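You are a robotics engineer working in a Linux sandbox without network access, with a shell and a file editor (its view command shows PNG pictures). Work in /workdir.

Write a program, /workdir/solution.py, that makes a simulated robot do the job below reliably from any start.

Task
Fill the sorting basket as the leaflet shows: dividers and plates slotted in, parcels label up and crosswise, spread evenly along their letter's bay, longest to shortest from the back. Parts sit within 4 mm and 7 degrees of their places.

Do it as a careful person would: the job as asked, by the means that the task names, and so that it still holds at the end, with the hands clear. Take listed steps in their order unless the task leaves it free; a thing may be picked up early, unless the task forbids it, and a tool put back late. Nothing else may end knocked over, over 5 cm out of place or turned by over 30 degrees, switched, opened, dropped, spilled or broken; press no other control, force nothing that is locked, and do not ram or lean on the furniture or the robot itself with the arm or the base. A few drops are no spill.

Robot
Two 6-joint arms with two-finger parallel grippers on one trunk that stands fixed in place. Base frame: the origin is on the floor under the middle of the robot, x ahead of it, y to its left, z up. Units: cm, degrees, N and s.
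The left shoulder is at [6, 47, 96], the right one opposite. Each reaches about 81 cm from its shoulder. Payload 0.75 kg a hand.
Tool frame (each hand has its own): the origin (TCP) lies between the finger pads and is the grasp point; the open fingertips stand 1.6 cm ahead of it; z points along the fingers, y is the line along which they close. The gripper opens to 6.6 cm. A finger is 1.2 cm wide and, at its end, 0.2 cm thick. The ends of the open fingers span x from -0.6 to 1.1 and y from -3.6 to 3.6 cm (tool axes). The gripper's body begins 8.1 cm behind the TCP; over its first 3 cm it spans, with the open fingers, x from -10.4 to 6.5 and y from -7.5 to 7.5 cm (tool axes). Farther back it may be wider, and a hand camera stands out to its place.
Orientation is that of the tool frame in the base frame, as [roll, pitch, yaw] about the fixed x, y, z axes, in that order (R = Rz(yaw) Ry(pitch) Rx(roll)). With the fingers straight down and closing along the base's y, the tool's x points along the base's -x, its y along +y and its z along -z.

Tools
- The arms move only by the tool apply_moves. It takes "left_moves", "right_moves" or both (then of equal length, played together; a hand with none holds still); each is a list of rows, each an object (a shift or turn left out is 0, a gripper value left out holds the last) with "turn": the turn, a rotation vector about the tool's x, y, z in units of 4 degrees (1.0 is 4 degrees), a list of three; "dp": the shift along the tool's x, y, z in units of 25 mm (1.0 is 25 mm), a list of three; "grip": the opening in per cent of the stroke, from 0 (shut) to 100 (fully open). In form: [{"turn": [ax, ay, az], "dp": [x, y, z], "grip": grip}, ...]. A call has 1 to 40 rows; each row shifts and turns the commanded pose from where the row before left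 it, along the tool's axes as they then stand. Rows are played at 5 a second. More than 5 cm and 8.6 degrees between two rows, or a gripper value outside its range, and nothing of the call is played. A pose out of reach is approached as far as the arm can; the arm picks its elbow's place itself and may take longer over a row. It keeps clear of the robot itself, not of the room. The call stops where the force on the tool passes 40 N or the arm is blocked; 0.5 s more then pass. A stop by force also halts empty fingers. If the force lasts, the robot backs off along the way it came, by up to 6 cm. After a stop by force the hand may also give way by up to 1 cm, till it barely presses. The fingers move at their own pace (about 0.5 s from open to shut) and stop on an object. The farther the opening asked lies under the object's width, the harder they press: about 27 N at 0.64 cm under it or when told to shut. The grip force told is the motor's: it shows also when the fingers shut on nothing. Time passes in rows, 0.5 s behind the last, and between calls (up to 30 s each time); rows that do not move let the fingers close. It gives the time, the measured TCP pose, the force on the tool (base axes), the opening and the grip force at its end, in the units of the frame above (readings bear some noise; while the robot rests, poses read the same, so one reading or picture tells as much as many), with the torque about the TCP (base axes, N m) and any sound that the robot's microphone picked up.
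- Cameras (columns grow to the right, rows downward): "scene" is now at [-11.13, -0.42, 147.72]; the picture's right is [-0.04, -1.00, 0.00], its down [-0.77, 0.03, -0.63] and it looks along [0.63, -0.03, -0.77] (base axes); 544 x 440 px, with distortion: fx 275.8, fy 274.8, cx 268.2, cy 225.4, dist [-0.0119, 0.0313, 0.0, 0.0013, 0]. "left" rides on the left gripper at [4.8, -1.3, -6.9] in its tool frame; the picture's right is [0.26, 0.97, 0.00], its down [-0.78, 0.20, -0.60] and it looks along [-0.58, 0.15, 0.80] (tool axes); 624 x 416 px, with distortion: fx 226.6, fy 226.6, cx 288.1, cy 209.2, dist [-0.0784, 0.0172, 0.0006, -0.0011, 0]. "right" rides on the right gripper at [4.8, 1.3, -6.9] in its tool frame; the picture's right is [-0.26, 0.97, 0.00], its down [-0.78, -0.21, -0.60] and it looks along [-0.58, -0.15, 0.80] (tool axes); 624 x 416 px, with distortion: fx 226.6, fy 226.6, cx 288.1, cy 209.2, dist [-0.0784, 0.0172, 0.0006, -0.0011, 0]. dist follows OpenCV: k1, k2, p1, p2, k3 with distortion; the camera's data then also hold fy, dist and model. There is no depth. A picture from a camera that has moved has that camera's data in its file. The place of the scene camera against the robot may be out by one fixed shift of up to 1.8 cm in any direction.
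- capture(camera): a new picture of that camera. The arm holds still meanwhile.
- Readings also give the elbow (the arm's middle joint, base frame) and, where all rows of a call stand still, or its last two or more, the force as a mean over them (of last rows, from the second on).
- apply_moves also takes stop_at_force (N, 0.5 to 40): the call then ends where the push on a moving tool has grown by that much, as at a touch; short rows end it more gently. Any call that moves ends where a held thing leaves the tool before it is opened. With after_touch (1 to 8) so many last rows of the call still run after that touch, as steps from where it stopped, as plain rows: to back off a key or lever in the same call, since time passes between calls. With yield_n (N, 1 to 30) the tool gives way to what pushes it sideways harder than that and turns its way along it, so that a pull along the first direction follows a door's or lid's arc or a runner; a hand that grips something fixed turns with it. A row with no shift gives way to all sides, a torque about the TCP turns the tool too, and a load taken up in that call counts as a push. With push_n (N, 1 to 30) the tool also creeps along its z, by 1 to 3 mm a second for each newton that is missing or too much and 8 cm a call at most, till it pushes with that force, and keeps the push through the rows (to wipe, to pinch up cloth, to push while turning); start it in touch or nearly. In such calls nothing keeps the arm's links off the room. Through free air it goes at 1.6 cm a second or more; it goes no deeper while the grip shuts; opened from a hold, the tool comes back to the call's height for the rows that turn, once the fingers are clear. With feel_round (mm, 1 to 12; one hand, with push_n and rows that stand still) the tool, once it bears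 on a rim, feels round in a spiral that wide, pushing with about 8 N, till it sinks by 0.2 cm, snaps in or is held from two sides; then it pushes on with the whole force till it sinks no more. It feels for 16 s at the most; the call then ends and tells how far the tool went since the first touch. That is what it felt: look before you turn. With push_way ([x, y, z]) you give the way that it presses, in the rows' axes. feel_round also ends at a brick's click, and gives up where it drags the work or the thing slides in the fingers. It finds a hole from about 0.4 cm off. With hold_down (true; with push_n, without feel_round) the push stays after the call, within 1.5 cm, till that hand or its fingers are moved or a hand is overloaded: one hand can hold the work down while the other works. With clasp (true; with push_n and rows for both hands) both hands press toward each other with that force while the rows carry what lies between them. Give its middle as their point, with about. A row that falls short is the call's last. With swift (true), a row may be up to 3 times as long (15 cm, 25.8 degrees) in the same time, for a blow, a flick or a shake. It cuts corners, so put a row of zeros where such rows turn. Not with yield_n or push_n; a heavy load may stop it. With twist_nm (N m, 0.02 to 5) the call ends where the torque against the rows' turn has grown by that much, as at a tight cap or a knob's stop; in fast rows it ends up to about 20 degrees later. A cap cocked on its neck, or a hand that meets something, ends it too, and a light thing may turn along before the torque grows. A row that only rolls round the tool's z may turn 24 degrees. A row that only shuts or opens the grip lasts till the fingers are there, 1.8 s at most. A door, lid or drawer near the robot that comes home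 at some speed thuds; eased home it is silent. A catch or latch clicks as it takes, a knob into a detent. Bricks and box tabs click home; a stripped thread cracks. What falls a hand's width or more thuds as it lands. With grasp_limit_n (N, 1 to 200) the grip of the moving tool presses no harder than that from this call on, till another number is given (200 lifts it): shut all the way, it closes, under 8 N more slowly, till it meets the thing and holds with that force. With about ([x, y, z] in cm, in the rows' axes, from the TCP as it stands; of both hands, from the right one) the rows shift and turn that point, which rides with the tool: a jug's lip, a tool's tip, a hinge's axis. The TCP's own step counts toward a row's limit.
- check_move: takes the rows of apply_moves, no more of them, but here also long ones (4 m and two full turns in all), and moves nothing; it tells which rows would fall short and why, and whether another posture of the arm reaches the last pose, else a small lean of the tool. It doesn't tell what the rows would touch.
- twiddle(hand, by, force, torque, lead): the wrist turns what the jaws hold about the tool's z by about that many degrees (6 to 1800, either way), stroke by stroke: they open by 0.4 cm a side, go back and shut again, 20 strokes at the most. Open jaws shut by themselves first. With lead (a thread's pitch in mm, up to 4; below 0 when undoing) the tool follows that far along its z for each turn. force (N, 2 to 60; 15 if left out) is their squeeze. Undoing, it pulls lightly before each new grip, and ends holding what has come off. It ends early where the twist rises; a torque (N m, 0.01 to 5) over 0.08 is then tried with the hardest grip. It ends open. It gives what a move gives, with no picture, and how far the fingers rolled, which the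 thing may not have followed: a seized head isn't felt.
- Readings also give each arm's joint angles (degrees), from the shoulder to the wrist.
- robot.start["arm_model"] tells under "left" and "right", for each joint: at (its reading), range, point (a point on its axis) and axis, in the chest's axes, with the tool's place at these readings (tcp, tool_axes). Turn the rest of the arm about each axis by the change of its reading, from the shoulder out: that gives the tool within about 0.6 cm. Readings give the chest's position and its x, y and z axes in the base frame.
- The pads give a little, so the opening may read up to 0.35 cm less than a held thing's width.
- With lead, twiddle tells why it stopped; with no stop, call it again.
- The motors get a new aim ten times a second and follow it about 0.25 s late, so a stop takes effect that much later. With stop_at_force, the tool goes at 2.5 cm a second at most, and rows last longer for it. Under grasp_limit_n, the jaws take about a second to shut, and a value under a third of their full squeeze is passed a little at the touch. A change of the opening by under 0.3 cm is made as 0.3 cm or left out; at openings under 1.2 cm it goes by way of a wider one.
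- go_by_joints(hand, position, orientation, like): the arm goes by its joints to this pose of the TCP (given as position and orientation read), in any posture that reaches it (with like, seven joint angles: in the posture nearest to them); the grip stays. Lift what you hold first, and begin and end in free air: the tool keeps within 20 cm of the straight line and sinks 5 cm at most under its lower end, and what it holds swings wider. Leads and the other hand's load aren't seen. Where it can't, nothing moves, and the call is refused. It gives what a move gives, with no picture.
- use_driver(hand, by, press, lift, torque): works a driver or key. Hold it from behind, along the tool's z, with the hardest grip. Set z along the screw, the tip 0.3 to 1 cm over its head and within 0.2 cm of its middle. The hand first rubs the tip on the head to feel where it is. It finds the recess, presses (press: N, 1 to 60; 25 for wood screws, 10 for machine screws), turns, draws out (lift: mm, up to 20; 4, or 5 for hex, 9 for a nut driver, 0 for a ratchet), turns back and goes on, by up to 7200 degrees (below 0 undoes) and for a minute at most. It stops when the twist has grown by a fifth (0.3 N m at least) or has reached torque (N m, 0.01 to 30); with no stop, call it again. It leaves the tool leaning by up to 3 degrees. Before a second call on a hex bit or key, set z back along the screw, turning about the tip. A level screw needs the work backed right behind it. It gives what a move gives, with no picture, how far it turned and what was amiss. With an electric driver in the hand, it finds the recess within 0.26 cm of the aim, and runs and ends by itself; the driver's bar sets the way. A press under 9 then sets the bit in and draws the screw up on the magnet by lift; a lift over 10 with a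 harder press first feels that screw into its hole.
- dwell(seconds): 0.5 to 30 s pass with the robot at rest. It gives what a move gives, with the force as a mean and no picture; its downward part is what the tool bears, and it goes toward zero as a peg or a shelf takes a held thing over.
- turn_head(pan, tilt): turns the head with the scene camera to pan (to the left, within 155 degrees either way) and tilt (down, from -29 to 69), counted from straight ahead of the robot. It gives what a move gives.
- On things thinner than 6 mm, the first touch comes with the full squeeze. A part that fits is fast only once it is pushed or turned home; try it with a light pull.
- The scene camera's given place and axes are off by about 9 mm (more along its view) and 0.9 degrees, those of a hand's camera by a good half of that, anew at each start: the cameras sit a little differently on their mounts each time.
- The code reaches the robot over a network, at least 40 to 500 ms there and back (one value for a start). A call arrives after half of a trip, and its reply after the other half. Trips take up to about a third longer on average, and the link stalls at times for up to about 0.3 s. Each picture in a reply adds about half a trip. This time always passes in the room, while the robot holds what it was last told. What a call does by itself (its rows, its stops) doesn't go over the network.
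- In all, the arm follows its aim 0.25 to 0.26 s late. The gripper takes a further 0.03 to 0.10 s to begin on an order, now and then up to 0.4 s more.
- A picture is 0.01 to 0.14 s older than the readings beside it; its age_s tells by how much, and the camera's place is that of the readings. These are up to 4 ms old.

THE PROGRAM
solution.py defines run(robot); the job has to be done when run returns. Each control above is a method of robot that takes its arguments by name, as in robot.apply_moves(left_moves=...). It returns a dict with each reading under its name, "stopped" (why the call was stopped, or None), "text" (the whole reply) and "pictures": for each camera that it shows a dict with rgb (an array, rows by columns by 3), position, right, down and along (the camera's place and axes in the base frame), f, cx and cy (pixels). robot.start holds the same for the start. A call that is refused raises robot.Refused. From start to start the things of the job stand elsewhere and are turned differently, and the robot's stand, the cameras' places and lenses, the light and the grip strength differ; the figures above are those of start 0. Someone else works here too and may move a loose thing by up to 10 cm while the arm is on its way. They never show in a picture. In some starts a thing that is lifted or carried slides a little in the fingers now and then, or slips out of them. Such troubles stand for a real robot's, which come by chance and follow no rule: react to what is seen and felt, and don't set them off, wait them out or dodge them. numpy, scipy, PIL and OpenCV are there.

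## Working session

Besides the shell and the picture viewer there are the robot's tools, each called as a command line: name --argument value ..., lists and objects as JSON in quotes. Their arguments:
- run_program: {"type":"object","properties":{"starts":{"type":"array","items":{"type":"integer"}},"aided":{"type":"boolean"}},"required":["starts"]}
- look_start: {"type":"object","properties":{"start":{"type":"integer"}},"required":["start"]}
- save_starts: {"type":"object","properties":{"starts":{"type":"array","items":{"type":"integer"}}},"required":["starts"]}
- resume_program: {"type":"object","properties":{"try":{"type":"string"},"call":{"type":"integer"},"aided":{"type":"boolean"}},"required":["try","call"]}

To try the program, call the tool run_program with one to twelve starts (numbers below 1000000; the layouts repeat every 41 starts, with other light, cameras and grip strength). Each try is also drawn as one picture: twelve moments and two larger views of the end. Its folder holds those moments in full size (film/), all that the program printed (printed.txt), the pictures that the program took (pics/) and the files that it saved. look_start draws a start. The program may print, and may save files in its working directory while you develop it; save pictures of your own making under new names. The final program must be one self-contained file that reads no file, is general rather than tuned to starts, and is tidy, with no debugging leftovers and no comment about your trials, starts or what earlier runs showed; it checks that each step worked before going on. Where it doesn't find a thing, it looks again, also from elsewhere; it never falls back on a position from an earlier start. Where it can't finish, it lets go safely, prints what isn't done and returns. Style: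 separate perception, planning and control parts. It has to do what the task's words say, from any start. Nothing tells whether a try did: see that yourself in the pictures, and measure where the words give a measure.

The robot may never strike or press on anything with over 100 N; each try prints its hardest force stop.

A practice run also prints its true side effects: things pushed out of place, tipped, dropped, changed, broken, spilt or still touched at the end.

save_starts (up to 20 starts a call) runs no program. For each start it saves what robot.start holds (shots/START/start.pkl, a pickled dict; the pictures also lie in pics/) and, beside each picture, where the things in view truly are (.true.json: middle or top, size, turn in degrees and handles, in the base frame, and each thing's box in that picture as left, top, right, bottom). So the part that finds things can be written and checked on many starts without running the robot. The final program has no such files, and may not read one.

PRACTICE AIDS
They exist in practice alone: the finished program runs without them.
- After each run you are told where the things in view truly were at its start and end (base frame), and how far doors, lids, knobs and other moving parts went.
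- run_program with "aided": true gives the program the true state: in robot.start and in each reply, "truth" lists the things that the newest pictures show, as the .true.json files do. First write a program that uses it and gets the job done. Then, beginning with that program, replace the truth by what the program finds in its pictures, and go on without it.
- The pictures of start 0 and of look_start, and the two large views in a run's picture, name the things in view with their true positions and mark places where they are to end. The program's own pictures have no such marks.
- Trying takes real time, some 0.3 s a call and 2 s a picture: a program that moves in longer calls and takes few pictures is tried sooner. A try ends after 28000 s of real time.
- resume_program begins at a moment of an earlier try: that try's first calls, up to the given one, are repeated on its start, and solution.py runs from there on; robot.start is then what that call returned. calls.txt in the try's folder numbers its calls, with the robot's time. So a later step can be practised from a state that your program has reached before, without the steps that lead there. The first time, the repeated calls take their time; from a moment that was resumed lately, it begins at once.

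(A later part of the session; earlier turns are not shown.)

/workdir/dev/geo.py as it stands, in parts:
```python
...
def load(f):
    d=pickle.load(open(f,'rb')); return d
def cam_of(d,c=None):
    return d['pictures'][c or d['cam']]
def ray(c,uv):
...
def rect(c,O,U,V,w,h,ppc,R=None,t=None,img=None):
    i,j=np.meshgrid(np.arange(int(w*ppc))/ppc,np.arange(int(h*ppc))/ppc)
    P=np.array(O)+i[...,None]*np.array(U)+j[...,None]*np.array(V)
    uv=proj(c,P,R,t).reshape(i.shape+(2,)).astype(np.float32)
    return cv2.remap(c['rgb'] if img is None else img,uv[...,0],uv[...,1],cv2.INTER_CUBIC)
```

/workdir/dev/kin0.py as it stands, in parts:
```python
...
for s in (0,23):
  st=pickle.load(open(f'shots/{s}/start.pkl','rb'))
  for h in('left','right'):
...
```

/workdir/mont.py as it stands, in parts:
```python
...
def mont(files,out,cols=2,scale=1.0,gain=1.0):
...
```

```bash
cd /workdir && cat dev/lat0.py dev/lat1.py dev/kfit2.py dev/kfit3.py dev/crop.py mont.py; ls runs runs/007_start31
```

```text
import sys; sys.path.insert(0,'dev')
from geo import *
from base import *
from scipy import ndimage as ndi
from scipy.spatial import cKDTree
def holes(rgb):
    r=rgb[...,0].astype(np.float32)
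    a=cv2.GaussianBlur(r,(0,0),0.9);b=cv2.GaussianBlur(r,(0,0),2.5)
    d=(b-a)/(b+5)
    red=cv2.GaussianBlur(rgb.astype(np.float32),(0,0),3); red=(red[...,0]>1.4*red[...,1])
    m=(d==ndi.maximum_filter(d,3))&(d>0.03)&red
    m[:2]=m[-2:]=False;m[:,:2]=m[:,-2:]=False
    y,x=np.nonzero(m)
    dxx=d[y,x+1]+d[y,x-1]-2*d[y,x];dyy=d[y+1,x]+d[y-1,x]-2*d[y,x];dxy=(d[y+1,x+1]+d[y-1,x-1]-d[y+1,x-1]-d[y-1,x+1])/4
    gx=(d[y,x+1]-d[y,x-1])/2;gy=(d[y+1,x]-d[y-1,x])/2;det=dxx*dyy-dxy**2
    k=det>0.12*(dxx+dyy)**2
    return np.c_[x-(dyy*gx-dxy*gy)/det,y-(dxx*gy-dxy*gx)/det][k],d[y,x][k]
if __name__=='__main__':
    c=cam_of(load('runs/005_start31/b07.pkl'))
    uv,s=holes(c['rgb']); P=onz(c,uv,76.1)[:,:2]-[40,1]
    k=(abs(P[:,0])<15)&(abs(P[:,1])<17); uv=uv[k];P=P[k]
    K=np.array([[c['f'],0,c['cx']],[0,c['f'],c['cy']],[0,0,1]])
    n=cv2.undistortPoints(uv.reshape(-1,1,2),K,c['dist']).reshape(-1,2)
    i0=np.argmin(np.linalg.norm(P-[-1,9],axis=1))
    # grow lattice: row index a (x), half column index b (y)
    G=np.array([(a,b) for a in range(-30,31) for b in range(-70,71) if (a+b)%2==0],float)
    pred=P[i0]+G*[.83,.42]; T=cKDTree(P); d,j=T.query(pred); m=(d<.25)&(np.linalg.norm(pred-P[i0],axis=1)<2)
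    for r in (3,5,8,12,20,40,40):
        H,_=cv2.findHomography(G[m],P[j[m]],0); pred=cv2.perspectiveTransform(G[None],H)[0]
        d,j=T.query(pred); m=(d<.15)&(np.linalg.norm(G*[.83,.42],axis=1)<r)
    print(m.sum(),d[m].mean())
    g=G[m].astype(int)
    for a in range(g[:,0].max(),g[:,0].min()-1,-1):
        s=set(g[g[:,0]==a,1]); print('%3d '%a+''.join('o' if b in s else ' ' for b in range(20,-66,-1)))
    ok_,r,t=cv2.solvePnP(np.c_[G[m]*[.83,.42],np.zeros(m.sum())],uv[j[m]],K,c['dist'])
    for ry in (.40,.41,.415,.42,.425,.43):
        O=np.c_[G[m]*[.83,ry],np.zeros(m.sum())]
        ok_,r,t=cv2.solvePnP(O,uv[j[m]],K,c['dist']); e=cv2.projectPoints(O,r,t,K,c['dist'])[0][:,0]-uv[j[m]]; print(ry,np.sqrt((e**2).mean()))
import sys; sys.path.insert(0,'dev')
from lat0 import *
import glob
PITCH=0.78
def inmask(a,b):  # a: row index -10..18, b: half col 16..-60
    return (a>=-10)&(a<=18)&(b<=16)&(b>=-60)&~((a>=2)&(a<=7)&(b<=-8)&(b>=-34))
def fit(c,B,z=76.1):
    uv,s=holes(c['rgb']); P=onz(c,uv,z)[:,:2]-B
    k=(abs(P[:,0])<14)&(abs(P[:,1])<18); uv=uv[k];P=P[k];s=s[k]
    T=cKDTree(P); d,_=T.query(P,7); good=(d[:,1]>.65)&(d[:,6]<1.15)
    if good.sum()<3: return None
    sc=np.array([len(x) for x in cKDTree(P[good]).query_ball_point(P[good],2.5)]); i0=np.nonzero(good)[0][np.argmax(sc)]
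    G=np.array([(a,b) for a in range(-30,31) for b in range(-80,81) if (a+b)%2==0],float);S=G*[PITCH,PITCH/2];rr=np.linalg.norm(S,axis=1)
    pred=P[i0]+S; d,j=T.query(pred); m=(d<.3)&(rr<1.7)
    A=np.linalg.lstsq(np.c_[G[m],np.ones(m.sum())],P[j[m]],rcond=None)[0];pred=np.c_[G,np.ones(len(G))]@A; d,j=T.query(pred); m=(d<.2)&(rr<3)
    for r in (4.5,7,10,14,20,40,40):
        H,_=cv2.findHomography(G[m],P[j[m]],0); pred=cv2.perspectiveTransform(G[None],H)[0]
        d,j=T.query(pred); m=(d<.12)&(rr<r)
    g=G[m].astype(int);u=uv[j[m]]
    a0=int(round(P[i0,0]/PITCH+4.5));b0=int(round(P[i0,1]/PITCH*2-21))
    res=sorted([(inmask(g[:,0]+a,g[:,1]+b).sum()-.01*np.hypot(a-a0,(b-b0)/2),a,b) for a in range(a0-5,a0+6) for b in range(b0-10,b0+11) if (a+b)%2==0])[::-1]
    g=g+res[0][1:];k=inmask(g[:,0],g[:,1])
    O=np.c_[(g[k]-[4,-22])*[PITCH,PITCH/2],np.zeros(k.sum())]
    K=np.array([[c['f'],0,c['cx']],[0,c['f'],c['cy']],[0,0,1]])
    _,r,t=cv2.solvePnP(O,u[k],K,c['dist']); e=cv2.projectPoints(O,r,t,K,c['dist'])[0][:,0]-u[k]
    R=cv2.Rodrigues(r)[0].T
    return R,-R@t[:,0],len(g),res[0][0],res[1][0],np.sqrt((e**2).mean())
if __name__=='__main__':
    out={}
    for f in sorted(glob.glob('runs/005_start31/b*.pkl')):
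        d=load(f);c=cam_of(d);r=fit(c,np.array([40,1.]))
        if r is None: print(f,'none');continue
        R0=np.array([c['right'],c['down'],c['along']]).T
        dR=logR(r[0]@R0.T);dp=r[1]+[40,1,76.1]-c['position']
        print(f[-7:-4],d['cam'][0],'n %d %.1f %.1f rms %.2f'%r[2:],'dp',dp,'dR',dR,'cam dp',R0.T@dp,'q',np.delete(d[d['cam']+'_joint angles'],2))
        out[f]=r
    pickle.dump(out,open('tmp/poses31.pkl','wb'))
import sys; sys.path.insert(0,'dev')
from lat1 import *
from scipy.optimize import least_squares
MT={'left':np.array([4.8,-1.3,-6.95]),'right':np.array([4.75,1.25,-6.9])}
def MRof(h):
    s=1 if h=='left' else -1
    M=np.array([[.258*s,-.777,-.575],[.966,.206*s,.153*s],[0,-.595,.804]]);U,_,W=np.linalg.svd(M);return U@W
MR={h:MRof(h) for h in MT}
def torques(h,q):
    # gravity moments (kg cm) about each joint from nominal link masses
    s=SG[h];R1=Rz(s*q[0]);R2=R1@Ry(q[1]);e=SH[h]+R2@[5.96,0,30];R3=R2@Ry(q[2]);w=e+R3@[0,0,30];R4=R3@Rz(s*q[3]);R5=R4@Ry(q[4]);R6=R5@Rz(s*q[5])
    m=[(.8,SH[h]+R2@[1.6,0,21],1),(.79,e+R3@[0,0,10.6],2),(.32,e+R3@[0,0,25.2],3),(.41,w+R5@[0,0,4.6],4),(.7,w+R6@[-2,0,9.5],5)]
    ax=[s*R1[:,2],R1[:,1],R1[:,1],s*R3[:,2],R4[:,1],s*R5[:,2]];o=[SH[h],SH[h],e,w,w,w]
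    return np.array([sum(mm*np.cross(c-o[i],[0,0,-1])@ax[i] for mm,c,k in m if k>=i) for i in range(6)])
def qof(d,h): return ik(h,np.array(d[h+'_position']),rpy(d[h+'_orientation']))
def campose(h,q,y,tau=0):
    p,Q,_,_=fk(h,q+y[:6]+tau);return Q@MR[h]@rv(y[9:12]),p+Q@(MT[h]+y[6:9])
if __name__=='__main__':
    Y={'left':np.array([-1.56,-0.18,0.41,3.69,-0.39,-1.2,-0.59,-0.04,1.74,-0.36,-0.12,0.31]),'right':np.array([-1.27,0.46,-0.73,2.54,0.79,-1.75,-1.09,0.29,0.79,0.14,0.27,-0.4])}
    D=[]
    for f in sorted(glob.glob('runs/005_start31/b*.pkl')+glob.glob('runs/006_start31/k*.pkl')):
        d=load(f);h=d['cam'];c=cam_of(d);q=qof(d,h);R,t=campose(h,q,Y[h])
        try: r=fit(dict(c,right=R[:,0],down=R[:,1],along=R[:,2],position=t),np.array([41.4,1.]),76.0)
        except Exception as e: r=None
        if r is None or r[2]<200 or r[3]-r[4]<3: print(f[-7:],'skip');continue
        D.append((h,q,r[0],r[1],f,torques(h,q),ik(h,*d['cmd'][h])))
    pickle.dump(D,open('tmp/D31.pkl','wb'))
import sys; sys.path.insert(0,'dev')
from kfit2 import *
D=load('tmp/D31.pkl')
TS=np.array([1,60,30,5,5,1.])
def model(x,h,q,tau,qc):
    y=x[5+30*(h=='right'):][:30]
    return campose(h,q,y,y[12:18]*tau/TS+y[18:24]*np.tanh(tau/TS*20)+y[24:30]*(qc-q))
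def res(x,w,verbose=False):
    out=[]
    for h,q,R,t,f,tau,qc in D:
        Rc,pc=model(x,h,q,tau,qc)
        Rb=Rz(x[3]);e=np.r_[Rb@t*(1+x[4]/100)+[41.2,1,75.9]+x[:3]-pc,logR(Rb@R@Rc.T)]
        if verbose: print(f[-7:-4],e,q.round(0),tau.round(0))
        out+=list(e/[.1,.1,.1,.2,.2,.2])
    for k in(0,1): out+=list(x[5+30*k:35+30*k]/np.r_[[2]*6,[1]*6,[w[0]]*6,[w[1]]*6,[w[2]]*6])
    return np.r_[out,x[:5]/[2,.01,.2,.01,5]]
for w in((1e-4,1e-4,1e-4),(1,1e-4,1e-4),(1,1,1e-4),(1,1,1)):
    r=least_squares(res,np.zeros(65),args=(w,),x_scale='jac');e=r.fun[:6*len(D)].reshape(-1,6)*[.1,.1,.1,.2,.2,.2]
    np.set_printoptions(precision=3);print(w,'rms',np.sqrt((e**2).mean(0)),'max',abs(e).max(0),r.x[:5]);np.set_printoptions(precision=2)
    if w[1]==1: print(r.x[5:].reshape(10,6))
    pickle.dump(r.x,open('tmp/x31_%d.pkl'%sum(w),'wb'))
import sys; sys.path.insert(0,'dev'); sys.path.insert(0,'.')
from geo import *
from mont import mont
def crop(c,R,t,P,size=50,zoom=5,segs=(),label='',gain=1.5):
    uv=proj(c,P,R,t)[0]; x0,y0=int(uv[0])-size,int(uv[1])-size
    M=np.array([[zoom,0,-x0*zoom],[0,zoom,-y0*zoom]],float)
    im=cv2.warpAffine(c['rgb'][:,:,::-1],M,(2*size*zoom,2*size*zoom),flags=cv2.INTER_CUBIC)
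    im=(255*(im/255.)**(1/gain)).astype(np.uint8)
    for s in segs:
        s=np.array(s,float); q=(proj(c,s,R,t)-[x0,y0])*zoom
        cv2.polylines(im,[np.round(q*16).astype(np.int32)],False,(0,255,0),1,cv2.LINE_AA,4)
    cv2.putText(im,f'{label} o=({x0},{y0})',(3,14),0,.5,(255,255,0),1)
    return im
def views(posefile):
    return {f.split('/')[-1][:-4]:(cam_of(load(f)),r[0],r[1]) for f,r in load(posefile).items()}
def tri2(obs):
    A=np.zeros((3,3));b=np.zeros(3)
    for (c,R,t),uv in obs:
        cc=dict(c,right=R[:,0],down=R[:,1],along=R[:,2]);d=ray(cc,uv)[0];M=np.eye(3)-np.outer(d,d);A+=M;b+=M@t
    X=np.linalg.solve(A,b)
    return X,[float(np.round(np.linalg.norm(proj(c,X,R,t)[0]-uv),1)) for (c,R,t),uv in obs]
import sys,cv2,numpy as np
def mont(files,out,cols=2,scale=1.0,gain=1.0):
    ims=[cv2.imread(f) if isinstance(f,str) else f for f in files]
    h=max(i.shape[0] for i in ims); w=max(i.shape[1] for i in ims)
    rows=(len(ims)+cols-1)//cols
    M=np.zeros((rows*h,cols*w,3),np.uint8)
    for k,i in enumerate(ims):
        M[(k//cols)*h:(k//cols)*h+i.shape[0],(k%cols)*w:(k%cols)*w+i.shape[1]]=i
    if scale!=1: M=cv2.resize(M,None,fx=scale,fy=scale,interpolation=cv2.INTER_CUBIC if scale>1 else cv2.INTER_AREA)
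    if gain!=1: M=(255*(M/255.)**(1/gain)).astype(np.uint8)
    cv2.imwrite(out,M)
if __name__=='__main__':
    mont(sys.argv[5:],sys.argv[1],int(sys.argv[2]),float(sys.argv[3]),float(sys.argv[4]))
runs:
002_start1
004_start23
005_start31
006_start31
007_start31

runs/007_start31:
calls.txt
film
film.png
leaf00.pkl
leaf00.png
leaf01.pkl
leaf01.png
leaf02.pkl
leaf02.png
leaf03.pkl
leaf03.png
leaf04.pkl
leaf04.png
leaf05.pkl
leaf05.png
leaf06.pkl
leaf06.png
leaf07.pkl
leaf07.png
log.txt
pics
pl0.pkl
pl0.png
pl1.pkl
pl1.png
pl2.pkl
pl2.png
pl3.pkl
pl3.png
pl4.pkl
pl4.png
pl5.pkl
pl5.png
pr0.pkl
pr0.png
pr1.pkl
pr1.png
pr2.pkl
pr2.png
pr3.pkl
pr3.png
pr4.pkl
pr4.png
pr5.pkl
pr5.png
pr6.pkl
pr6.png
pr7.pkl
pr7.png
pr8.pkl
pr8.png
pr9.pkl
pr9.png
printed.txt
s0.pkl
s0.png
solution.py
```

```bash
cd /workdir && python3 mont.py tmp/m.png 2 1.3 1.2 runs/007_start31/leaf0{3,4,5,6}.png; cat dev/leaf.py; python3 mont.py tmp/m2.png 3 1 1.3 runs/007_start31/pr?.png runs/007_start31/s0.png
```

```text
import sys; sys.path.insert(0,'dev')
from carve import *
Vs=[]
for i in range(12):
    d=load(f'runs/005_start31/leaf{i:02d}.pkl');c=cam_of(d);Vs.append((c,)+campose('left',qof(d,'left'),YL))
sift=cv2.SIFT_create();F=[]
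for c,R,t in Vs:
    g=cv2.resize(cv2.cvtColor(c['rgb'],cv2.COLOR_RGB2GRAY),None,fx=2,fy=2,interpolation=cv2.INTER_CUBIC);g=(255*(g/255.)**.5).astype(np.uint8)
    k,de=sift.detectAndCompute(g,None);F.append(((np.array([x.pt for x in k])+.5)/2-.5,de))
pts=[]
for i in range(12):
  for j in range(i):
    if np.linalg.norm(Vs[i][2]-Vs[j][2])<6: continue
    for a,b in cv2.BFMatcher().knnMatch(F[i][1],F[j][1],k=2):
        if a.distance<.7*b.distance:
            o=[(dict(c,right=R[:,0],down=R[:,1],along=R[:,2],position=t),uv) for (c,R,t),uv in((Vs[i],F[i][0][a.queryIdx]),(Vs[j],F[j][0][a.trainIdx]))]
            X=tri(o)
            if max(np.linalg.norm(proj(c,X)[0]-uv) for c,uv in o)<2 and 55<X[0]<90 and 10<X[1]<60: pts.append(X)
pts=np.array(pts);r=least_squares(lambda p:p[0]+p[1]*(pts[:,1]-25)+p[2]*(pts[:,2]-75)-pts[:,0],[63,0,.5],loss='cauchy',f_scale=.1);p=r.x;print(len(pts),p,np.degrees(np.arctan(p[1:])),np.median(abs(r.fun)))
U=np.array([-p[1],-1,0]);U/=np.linalg.norm(U);n=np.array([1,-p[1],-p[2]]);up=np.cross(U,n);up/=np.linalg.norm(up);up*=np.sign(up[2])
O=np.array([p[0],25,75]);ims=[]
for i in(4,5,1,2):
    c,R,t=Vs[i];im=rect(c,O-U*3+12*up,U,-up,12,10,70,R,t)[:,:,::-1];ims.append((255*(im/255.)**.55).astype(np.uint8))
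pickle.dump((ims,O,U,up),open('tmp/leaf.pkl','wb'))
mont(ims,'tmp/m.png',2)
```

View /workdir/tmp/m.png

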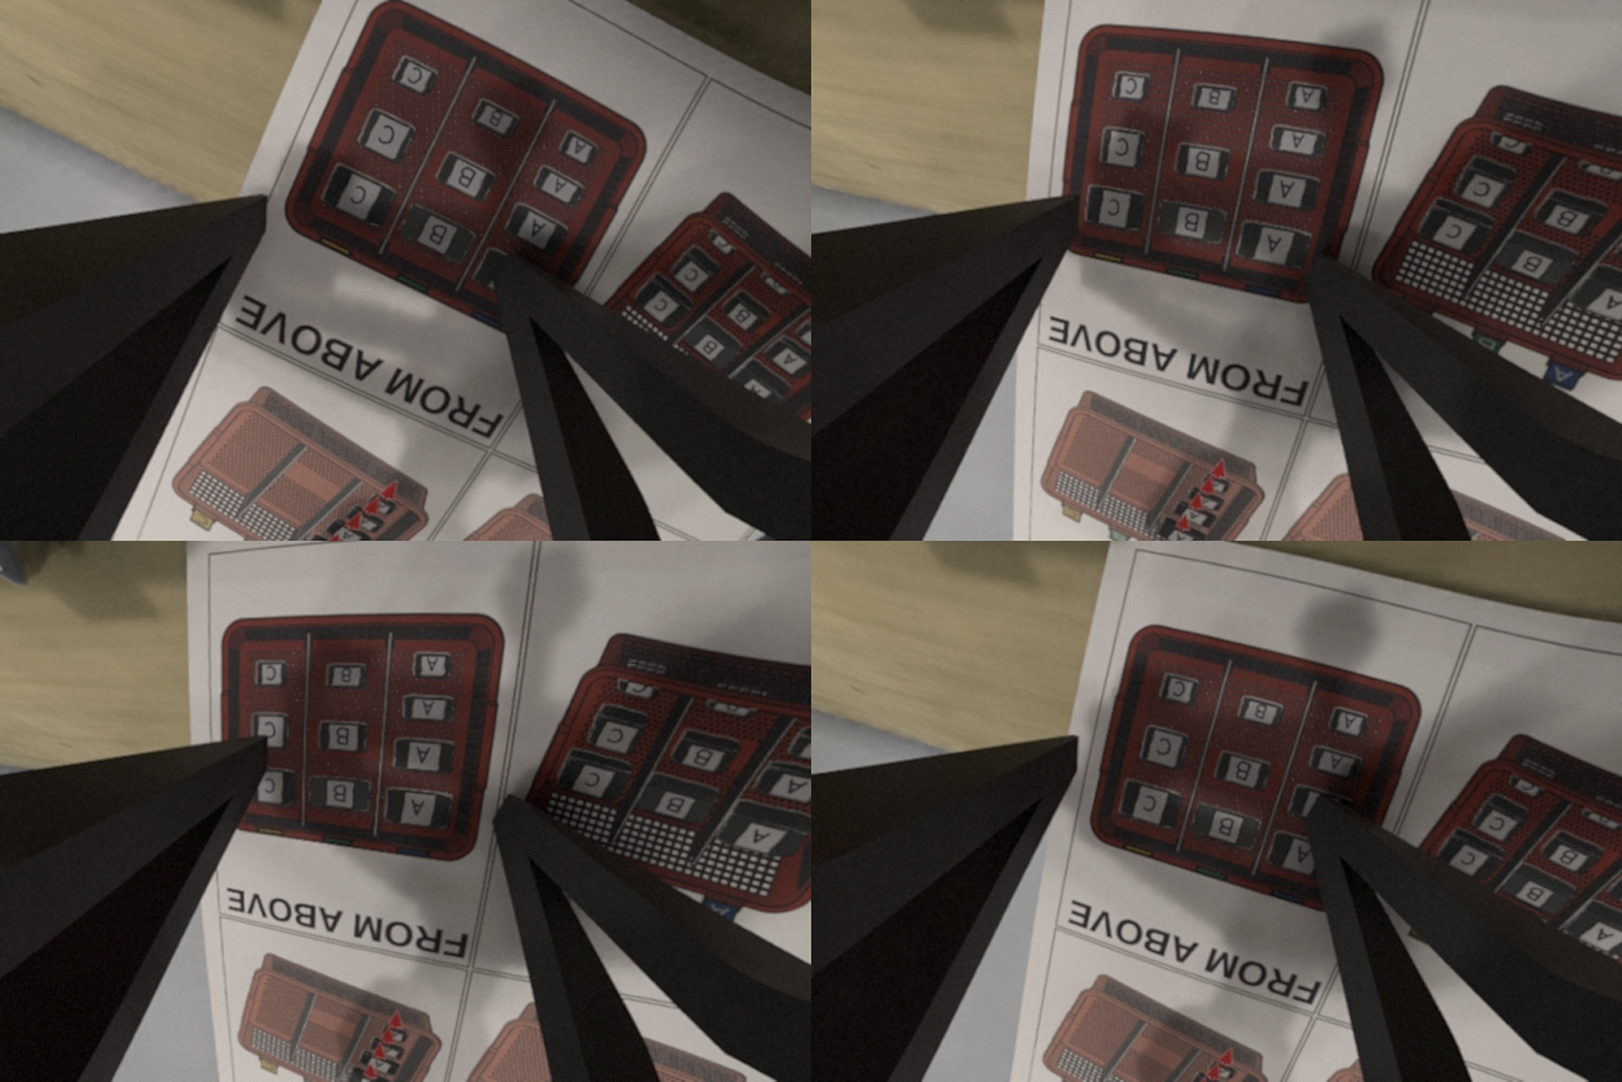

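View /workdir/tmp/m2.png

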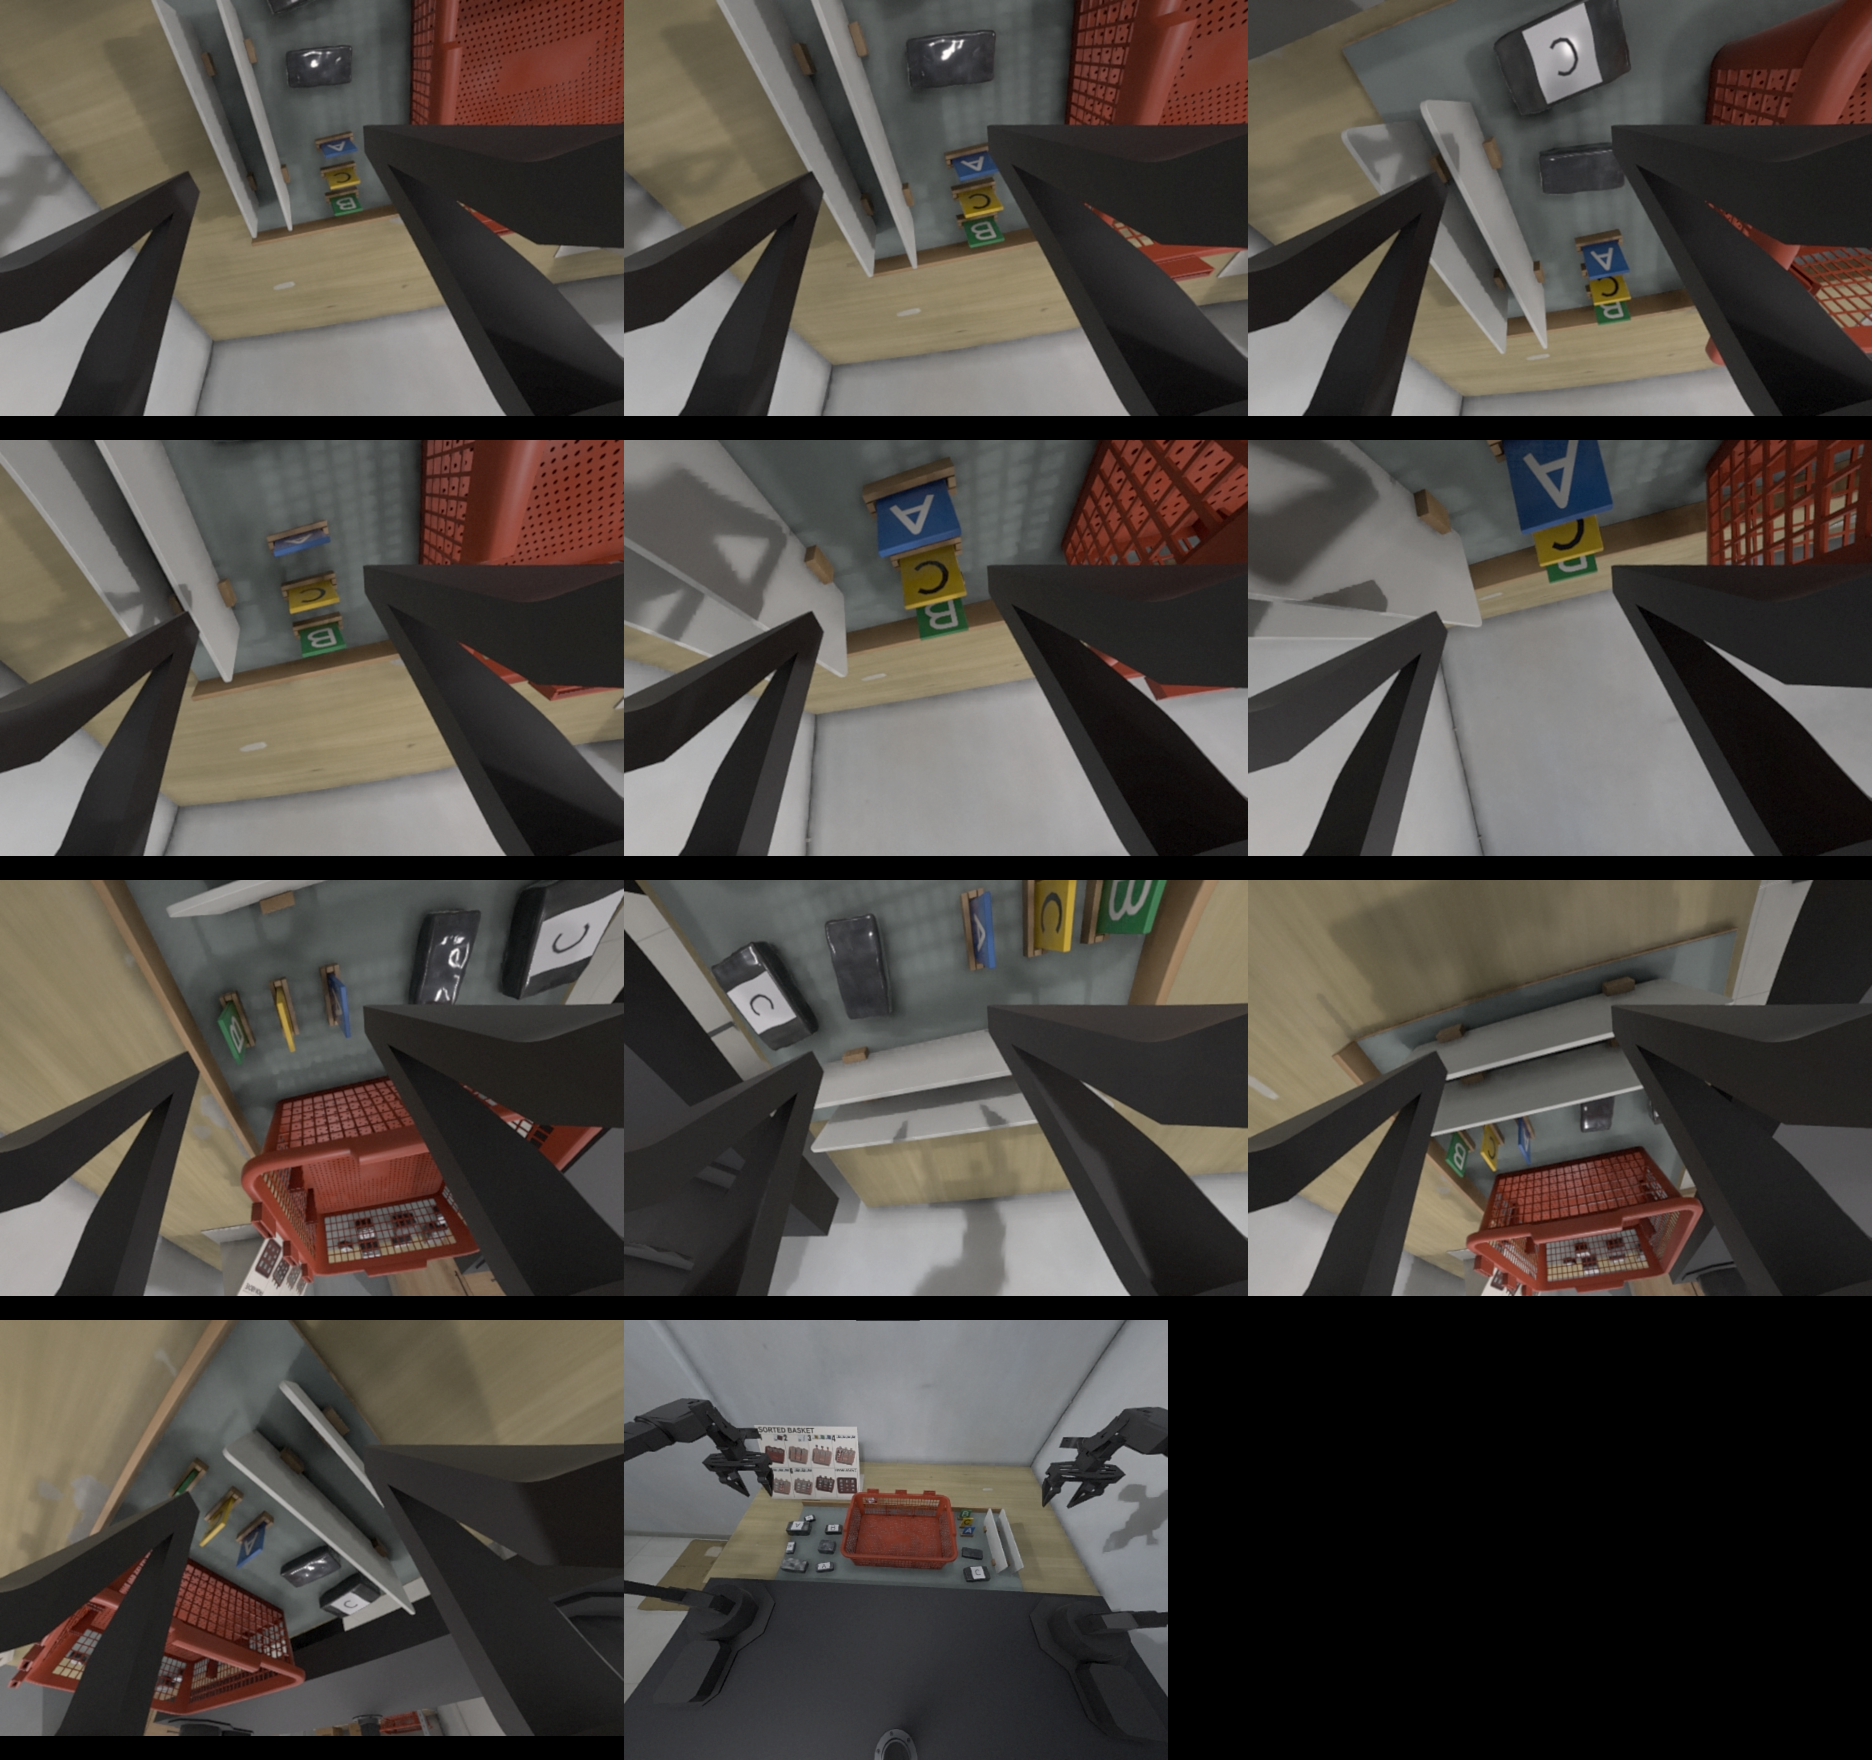

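```bash
cd /workdir && cat > dev/leaf2.py <<'EOF'
import sys; sys.path.insert(0,'dev'); sys.path.insert(0,'.')
from geo import *
from mont import mont
np.set_printoptions(precision=2,suppress=True,linewidth=200)
# undistort each picture at 3x, for picking rim lines
ims=[]
for i in (3,4,5,6):
    c=cam_of(load(f'runs/007_start31/leaf{i:02d}.pkl'))
    K=np.array([[c['f'],0,c['cx']],[0,c['f'],c['cy']],[0,0,1]]);K2=K.copy();K2[:2]*=3
    m1,m2=cv2.initUndistortRectifyMap(K,np.array(c['dist']),None,K2,(624*3,416*3),cv2.CV_32FC1)
    im=cv2.remap(c['rgb'],m1,m2,cv2.INTER_CUBIC)
    f=cv2.GaussianBlur(im.astype(np.float32),(0,0),2)
    red=((f[...,0]>1.5*f[...,1]+3)).astype(np.uint8)
    red=cv2.morphologyEx(red,cv2.MORPH_CLOSE,np.ones((9,9),np.uint8))
    ims.append(im)
    cv2.imwrite(f'tmp/lu{i}.png',(255*(im[:,:,::-1]/255.)**.6).astype(np.uint8))
mont([cv2.imread(f'tmp/lu{i}.png')[:900,350:1500] for i in (4,5)],'tmp/m.png',2)
EOF
python3 dev/leaf2.py
```

```text
(no output)
```

View /workdir/tmp/m.png

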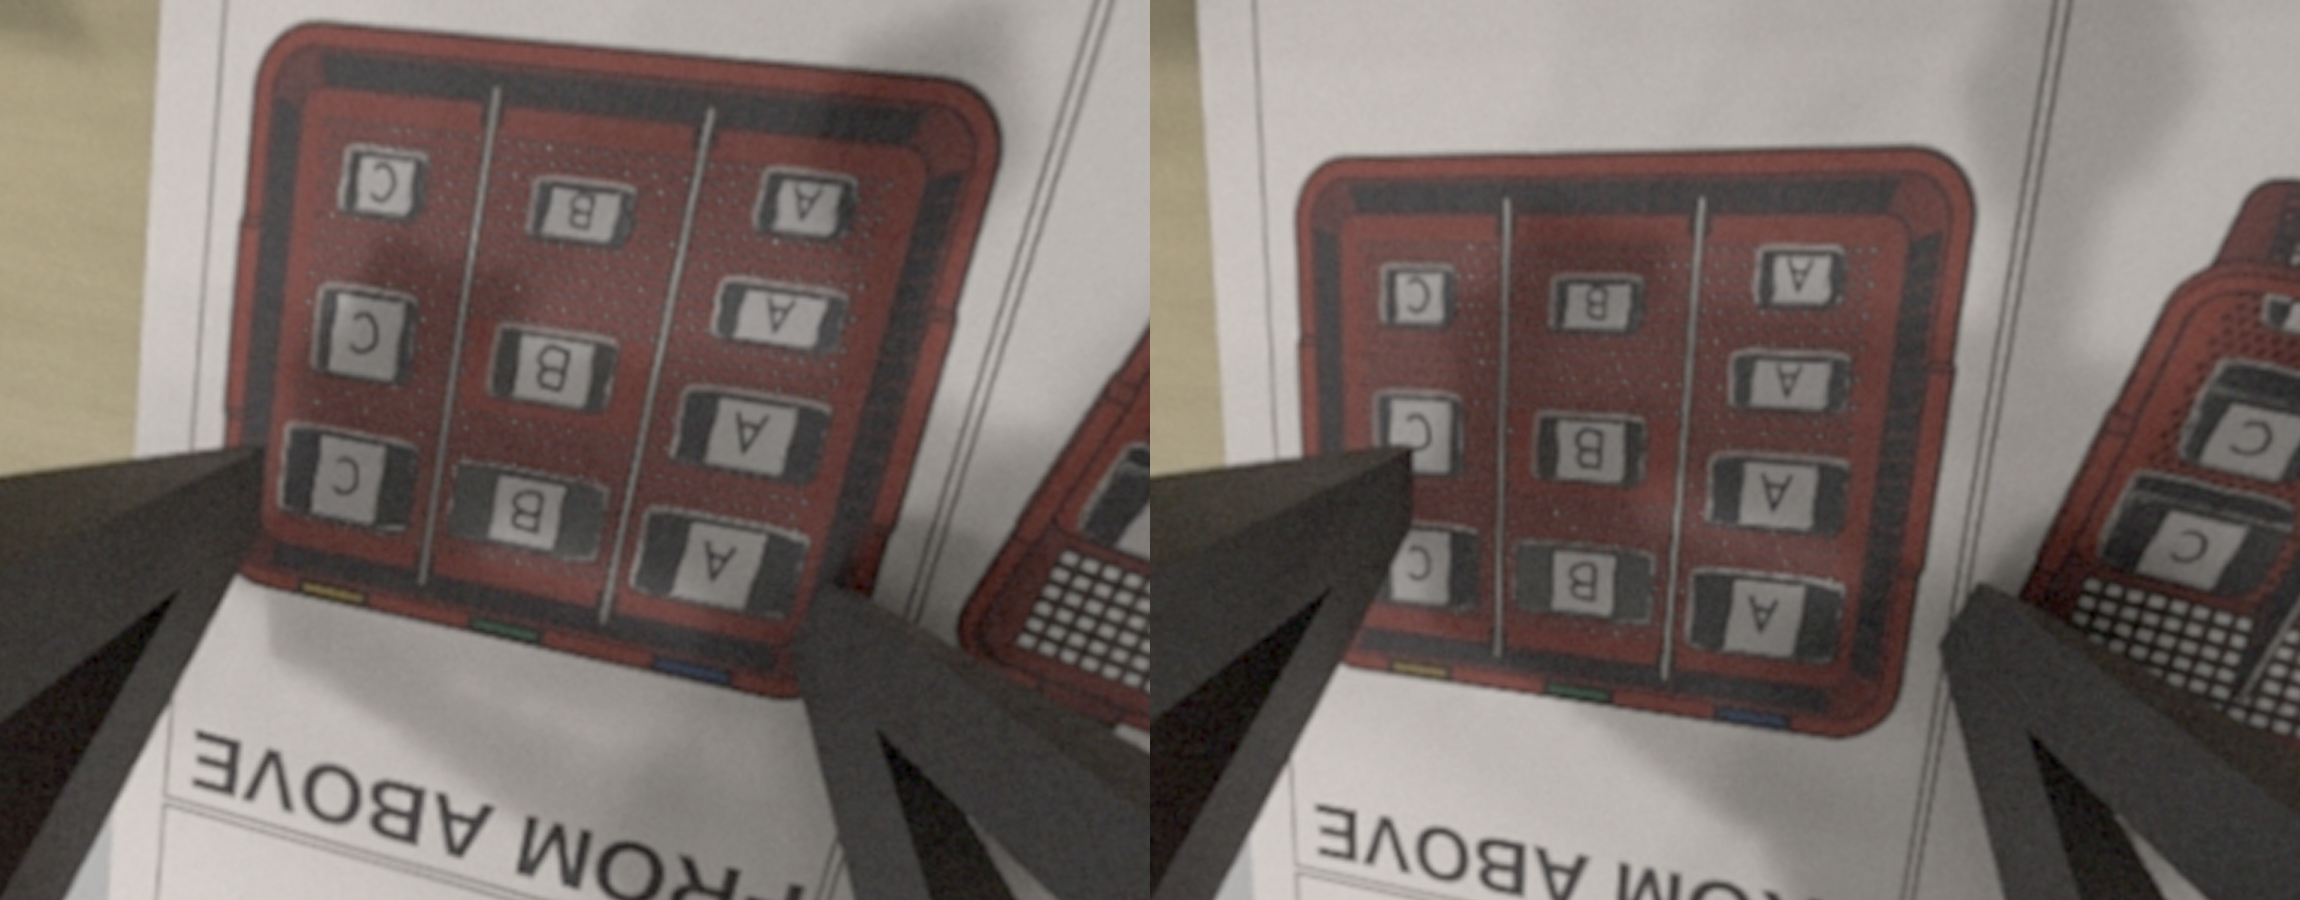

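```bash
cd /workdir && cat > dev/leaf3.py <<'EOF'
import sys; sys.path.insert(0,'dev'); sys.path.insert(0,'.')
from geo import *
from mont import mont
from scipy import ndimage as ndi
from scipy.optimize import least_squares
np.set_printoptions(precision=2,suppress=True,linewidth=200)
# divider ends (basket x,y) -> pixel in undistorted 3x picture
B=np.array([[-13.6,-5.55],[-13.6,5.55],[13.6,-5.55],[13.6,5.55]],np.float32)
U={4:[(497,88),(710,108),(423,583),(604,623)],5:[(1507-1150,198),(1701-1150,197),(1498-1150,657),(1666-1150,680)]}
S=30;outs=[]
def torect(im,H):
    u,v=np.meshgrid(np.arange(44*S),np.arange(36*S));x=18-v/S;y=22-u/S
    p=cv2.perspectiveTransform(np.dstack([x,y]).astype(np.float32),H)
    return cv2.remap(im,p[...,0],p[...,1],cv2.INTER_CUBIC)
for i in U:
    im=cv2.imread(f'tmp/lu{i}.png');H=cv2.getPerspectiveTransform(B,np.array(U[i],np.float32)+np.float32([350,0]))
    g=cv2.GaussianBlur(im[...,1].astype(np.float32),(0,0),1.5)
    for it in range(3):
        src=[];dst=[];nrm=[]
        for n,hw,ts in(((1,0),15.6,np.r_[-8:-3:.5,3:8:.5,14:15.5:.5,-15.5:-14:.5]),((-1,0),15.6,np.r_[-15:15:1]),((0,1),19.5,np.r_[-12:-7:.5,7:12:.5]),((0,-1),19.5,np.r_[-12:-7:.5,7:12:.5])):
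            n=np.array(n,float);t=abs(n[::-1])
            for a in ts:
                s=np.arange(-1.2,1.2,.02);P=(n*hw+t*a)+s[:,None]*n
                p=cv2.perspectiveTransform(P[None],H)[0];v=ndi.map_coordinates(g,p[:,::-1].T,order=1)
                if v[-10:].mean()<115: continue
                k=np.argmax(np.gradient(ndi.gaussian_filter1d(v,2)));dst.append(p[k]);src.append(hw);nrm.append(n)
        dst=np.array(dst);nrm=np.array(nrm);src=np.array(src);Hi=np.linalg.inv(H);Hi/=Hi[2,2]
        def res(x):
            G=(np.eye(3)+np.r_[x*[1e-2,1e-2,1,1e-2,1e-2,1,1e-3,1e-3],0].reshape(3,3))@Hi
            return (cv2.perspectiveTransform(dst[None],G)[0]*nrm).sum(1)-src
        r=least_squares(res,np.zeros(8),loss='cauchy',f_scale=.04);H=np.linalg.inv((np.eye(3)+np.r_[r.x*[1e-2,1e-2,1,1e-2,1e-2,1,1e-3,1e-3],0].reshape(3,3))@Hi)
    print(i,len(src),[(nrm==n).all(1).sum() for n in([1,0],[-1,0],[0,1],[0,-1])],np.median(abs(r.fun)),cv2.perspectiveTransform((np.array(U[i],float)+[350,0])[None],np.linalg.inv(H))[0].ravel())
    R=torect(im,H);G=cv2.GaussianBlur(R[...,1].astype(np.float32),(0,0),1.5)
    for name,x,y,L,W in(('thick',8.4,11,8.9,4.9),('flat',1.6,11,7.7,4.1),('roll',-4,11,6.5,3),('tiny',-9.2,11,4.7,2.9),('long',7.8,0,9.1,4.5),('short',0,0,6.9,3.9),('slim',-8.2,0,5.5,2.9),('wide',7.8,-11,8.5,5.3),('square',0,-11,6.1,4.9),('stubby',-8.2,-11,4.9,3.3)):
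        nr=cv2.GaussianBlur(R[...,1].astype(np.float32)/R[...,2],(0,0),1.2)
        m=(nr>.8).astype(np.uint8);m=cv2.morphologyEx(m,cv2.MORPH_OPEN,np.ones((15,15),np.uint8));lab,_=ndi.label(m);k=lab[int((18-x)*S),int((22-y)*S)]
        v,u=np.nonzero(lab==k)
        print('  %-7s x %.2f y %.2f  W %.2f L %.2f (%.1f %.1f)'%(name,18-v.mean()/S,22-u.mean()/S,v.std()*12**.5/S,u.std()*12**.5/S,W,L))
    outs.append(R)
mont(outs,'tmp/m.png',2,.7)
EOF
python3 dev/leaf3.py
```

```text
4 76 [np.int64(26), np.int64(28), np.int64(10), np.int64(12)] 0.00403660579938947 [-13.27  -5.56 -13.34   5.54  13.26  -5.48  13.34   5.68]
  thick   x 8.64 y 11.02  W 5.09 L 8.98 (4.9 8.9)
  flat    x 1.63 y 11.07  W 4.37 L 7.73 (4.1 7.7)
  roll    x -4.34 y 11.15  W 3.30 L 6.62 (3.0 6.5)
  tiny    x -9.50 y 11.09  W 3.23 L 4.76 (2.9 4.7)
  long    x 7.86 y -0.03  W 4.72 L 9.16 (4.5 9.1)
  short   x -0.10 y -0.07  W 4.09 L 6.92 (3.9 6.9)
  slim    x -7.93 y -0.04  W 3.28 L 5.64 (2.9 5.5)
  wide    x 7.95 y -11.24  W 5.57 L 8.57 (5.3 8.5)
  square  x -0.26 y -11.28  W 5.14 L 6.26 (4.9 6.1)
  stubby  x -8.14 y -11.27  W 3.77 L 5.10 (3.3 4.9)
5 79 [np.int64(26), np.int64(30), np.int64(13), np.int64(10)] 0.004017625884731757 [-13.35  -5.58 -13.34   5.56  13.41  -5.49  13.4    5.74]
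  thick   x 8.61 y 11.08  W 5.09 L 8.96 (4.9 8.9)
  flat    x 1.63 y 11.08  W 4.41 L 7.76 (4.1 7.7)
  roll    x -4.36 y 11.16  W 3.26 L 6.57 (3.0 6.5)
  tiny    x -9.52 y 11.12  W 3.18 L 4.83 (2.9 4.7)
  long    x 7.83 y 0.00  W 4.67 L 9.19 (4.5 9.1)
  short   x -0.11 y -0.05  W 4.06 L 6.90 (3.9 6.9)
  slim    x -7.96 y -0.03  W 3.20 L 5.59 (2.9 5.5)
  wide    x 1.18 y -3.27  W 42.84 L 49.81 (5.3 8.5)
  square  x 1.18 y -3.27  W 42.84 L 49.81 (4.9 6.1)
  stubby  x -8.18 y -11.28  W 3.74 L 5.09 (3.3 4.9)/workdir/dev/leaf3.py:35: RuntimeWarning: invalid value encountered in divide
  nr=cv2.GaussianBlur(R[...,1].astype(np.float32)/R[...,2],(0,0),1.2)
```

View /workdir/tmp/m.png

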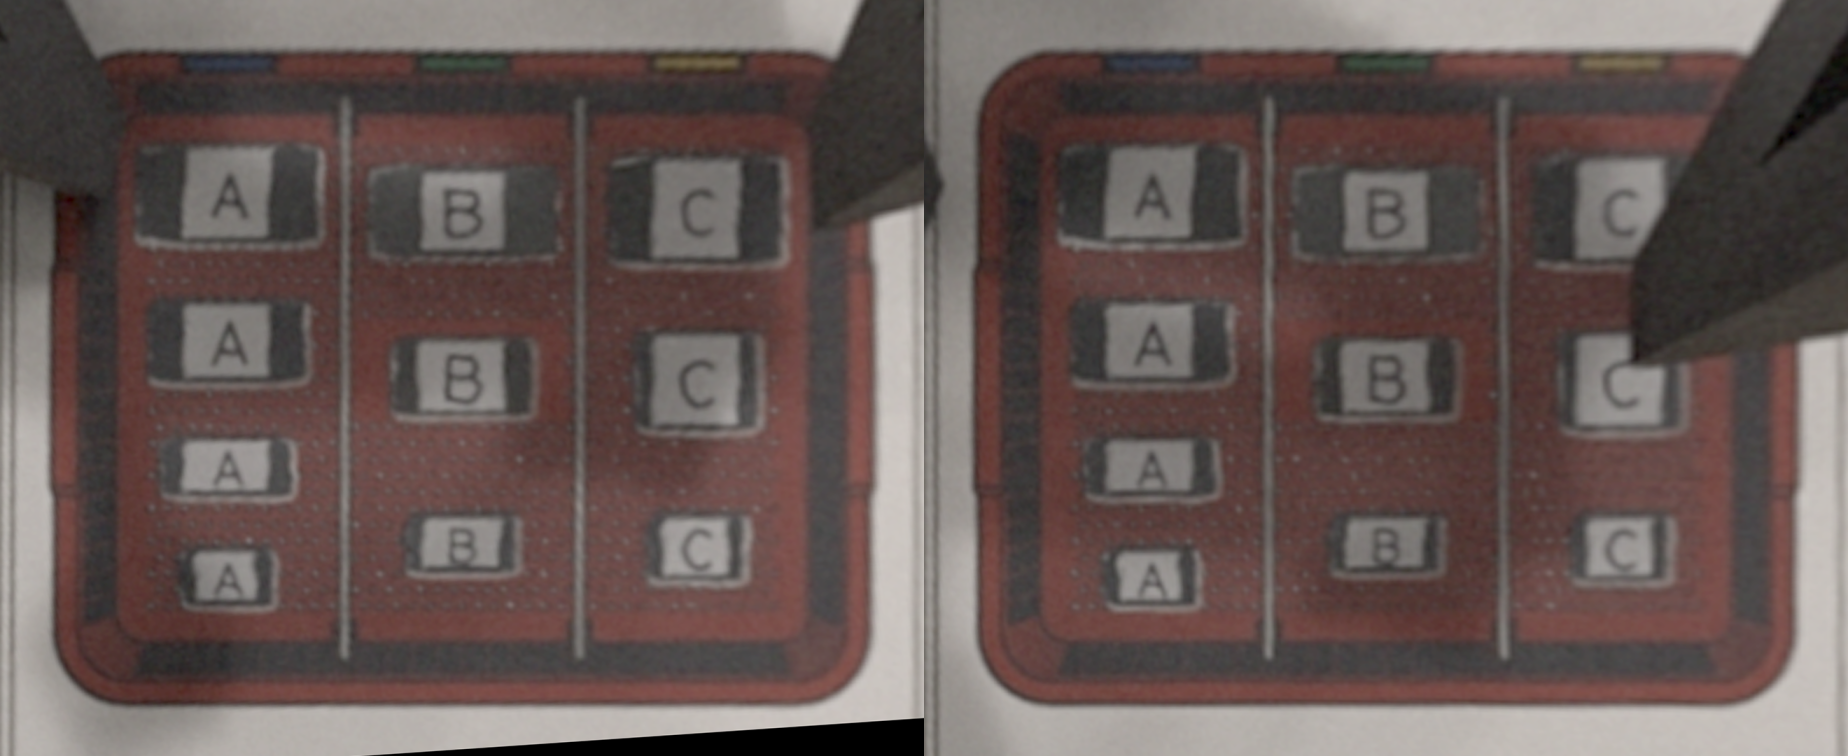

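```bash
cd /workdir
python3 - <<'EOF'
import json,glob,pickle,numpy as np,cv2,sys,collections
sys.path.insert(0,'dev')
from geo import *
from mont import mont
C=collections.Counter();ims=[]
for s in range(40):
    t=json.load(open(glob.glob(f'shots/{s}/**/*scene*.true.json',recursive=True)[0]))
    if s==0: print(json.dumps(t)[:900])
    d=load(f'shots/{s}/start.pkl');c=d['pictures']['scene']
    T=t if isinstance(t,list) else t.get('things',t)
    b=[x for x in T if 'basket' in x['name']][0];m=b.get('middle') or b.get('top')
    C[(round(m[0]),round(m[1]))]+=1
    im=rect(c,[m[0]+24,m[1]+52,77],[0,-1,0],[-1,0,0],104,48,3.6)[:,:,::-1].copy();cv2.putText(im,str(s),(2,12),0,.45,(0,255,255),1);ims.append(im)
print(sorted(C.items()))
mont(ims,'tmp/m.png',5)
print({k:v for k,v in d['pictures']['left'].items() if k!='rgb'})
EOF
```

```text
{"time_s": 0.0, "things": [{"name": "basket divider", "centre": [55.0, -35.0, 79.7], "size": [0.4, 27.2, 7.8], "yaw": -90.0, "tilt": 0, "foot_top_z": [75.8, 83.6], "box": [346, 165, 371, 233]}, {"name": "basket divider", "centre": [55.0, -40.2, 79.7], "size": [0.4, 27.2, 7.8], "yaw": -90.0, "tilt": 0, "foot_top_z": [75.8, 83.6], "box": [359, 165, 388, 232]}, {"name": "blue letter plate", "centre": [60.0, -26.5, 78.5], "size": [4.0, 0.4, 5.5], "yaw": -90.0, "tilt": 0, "foot_top_z": [75.8, 81.3], "box": [323, 185, 336, 195]}, {"name": "green letter plate", "centre": [69.0, -26.5, 78.5], "size": [4.0, 0.4, 5.5], "yaw": -90.0, "tilt": 0, "foot_top_z": [75.8, 81.3], "box": [319, 169, 331, 179]}, {"name": "yellow letter plate", "centre": [64.5, -26.5, 78.5], "size": [4.0, 0.4, 5.5], "yaw": -90.0, "tilt": 0, "foot_top_z": [75.8, 81.3], "box": [321, 177, 334, 187]}, {"name": "thick parcel", "cenTraceback (most recent call last):
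  File "<stdin>", line 12, in <module>
TypeError: 'NoneType' object is not subscriptable
```

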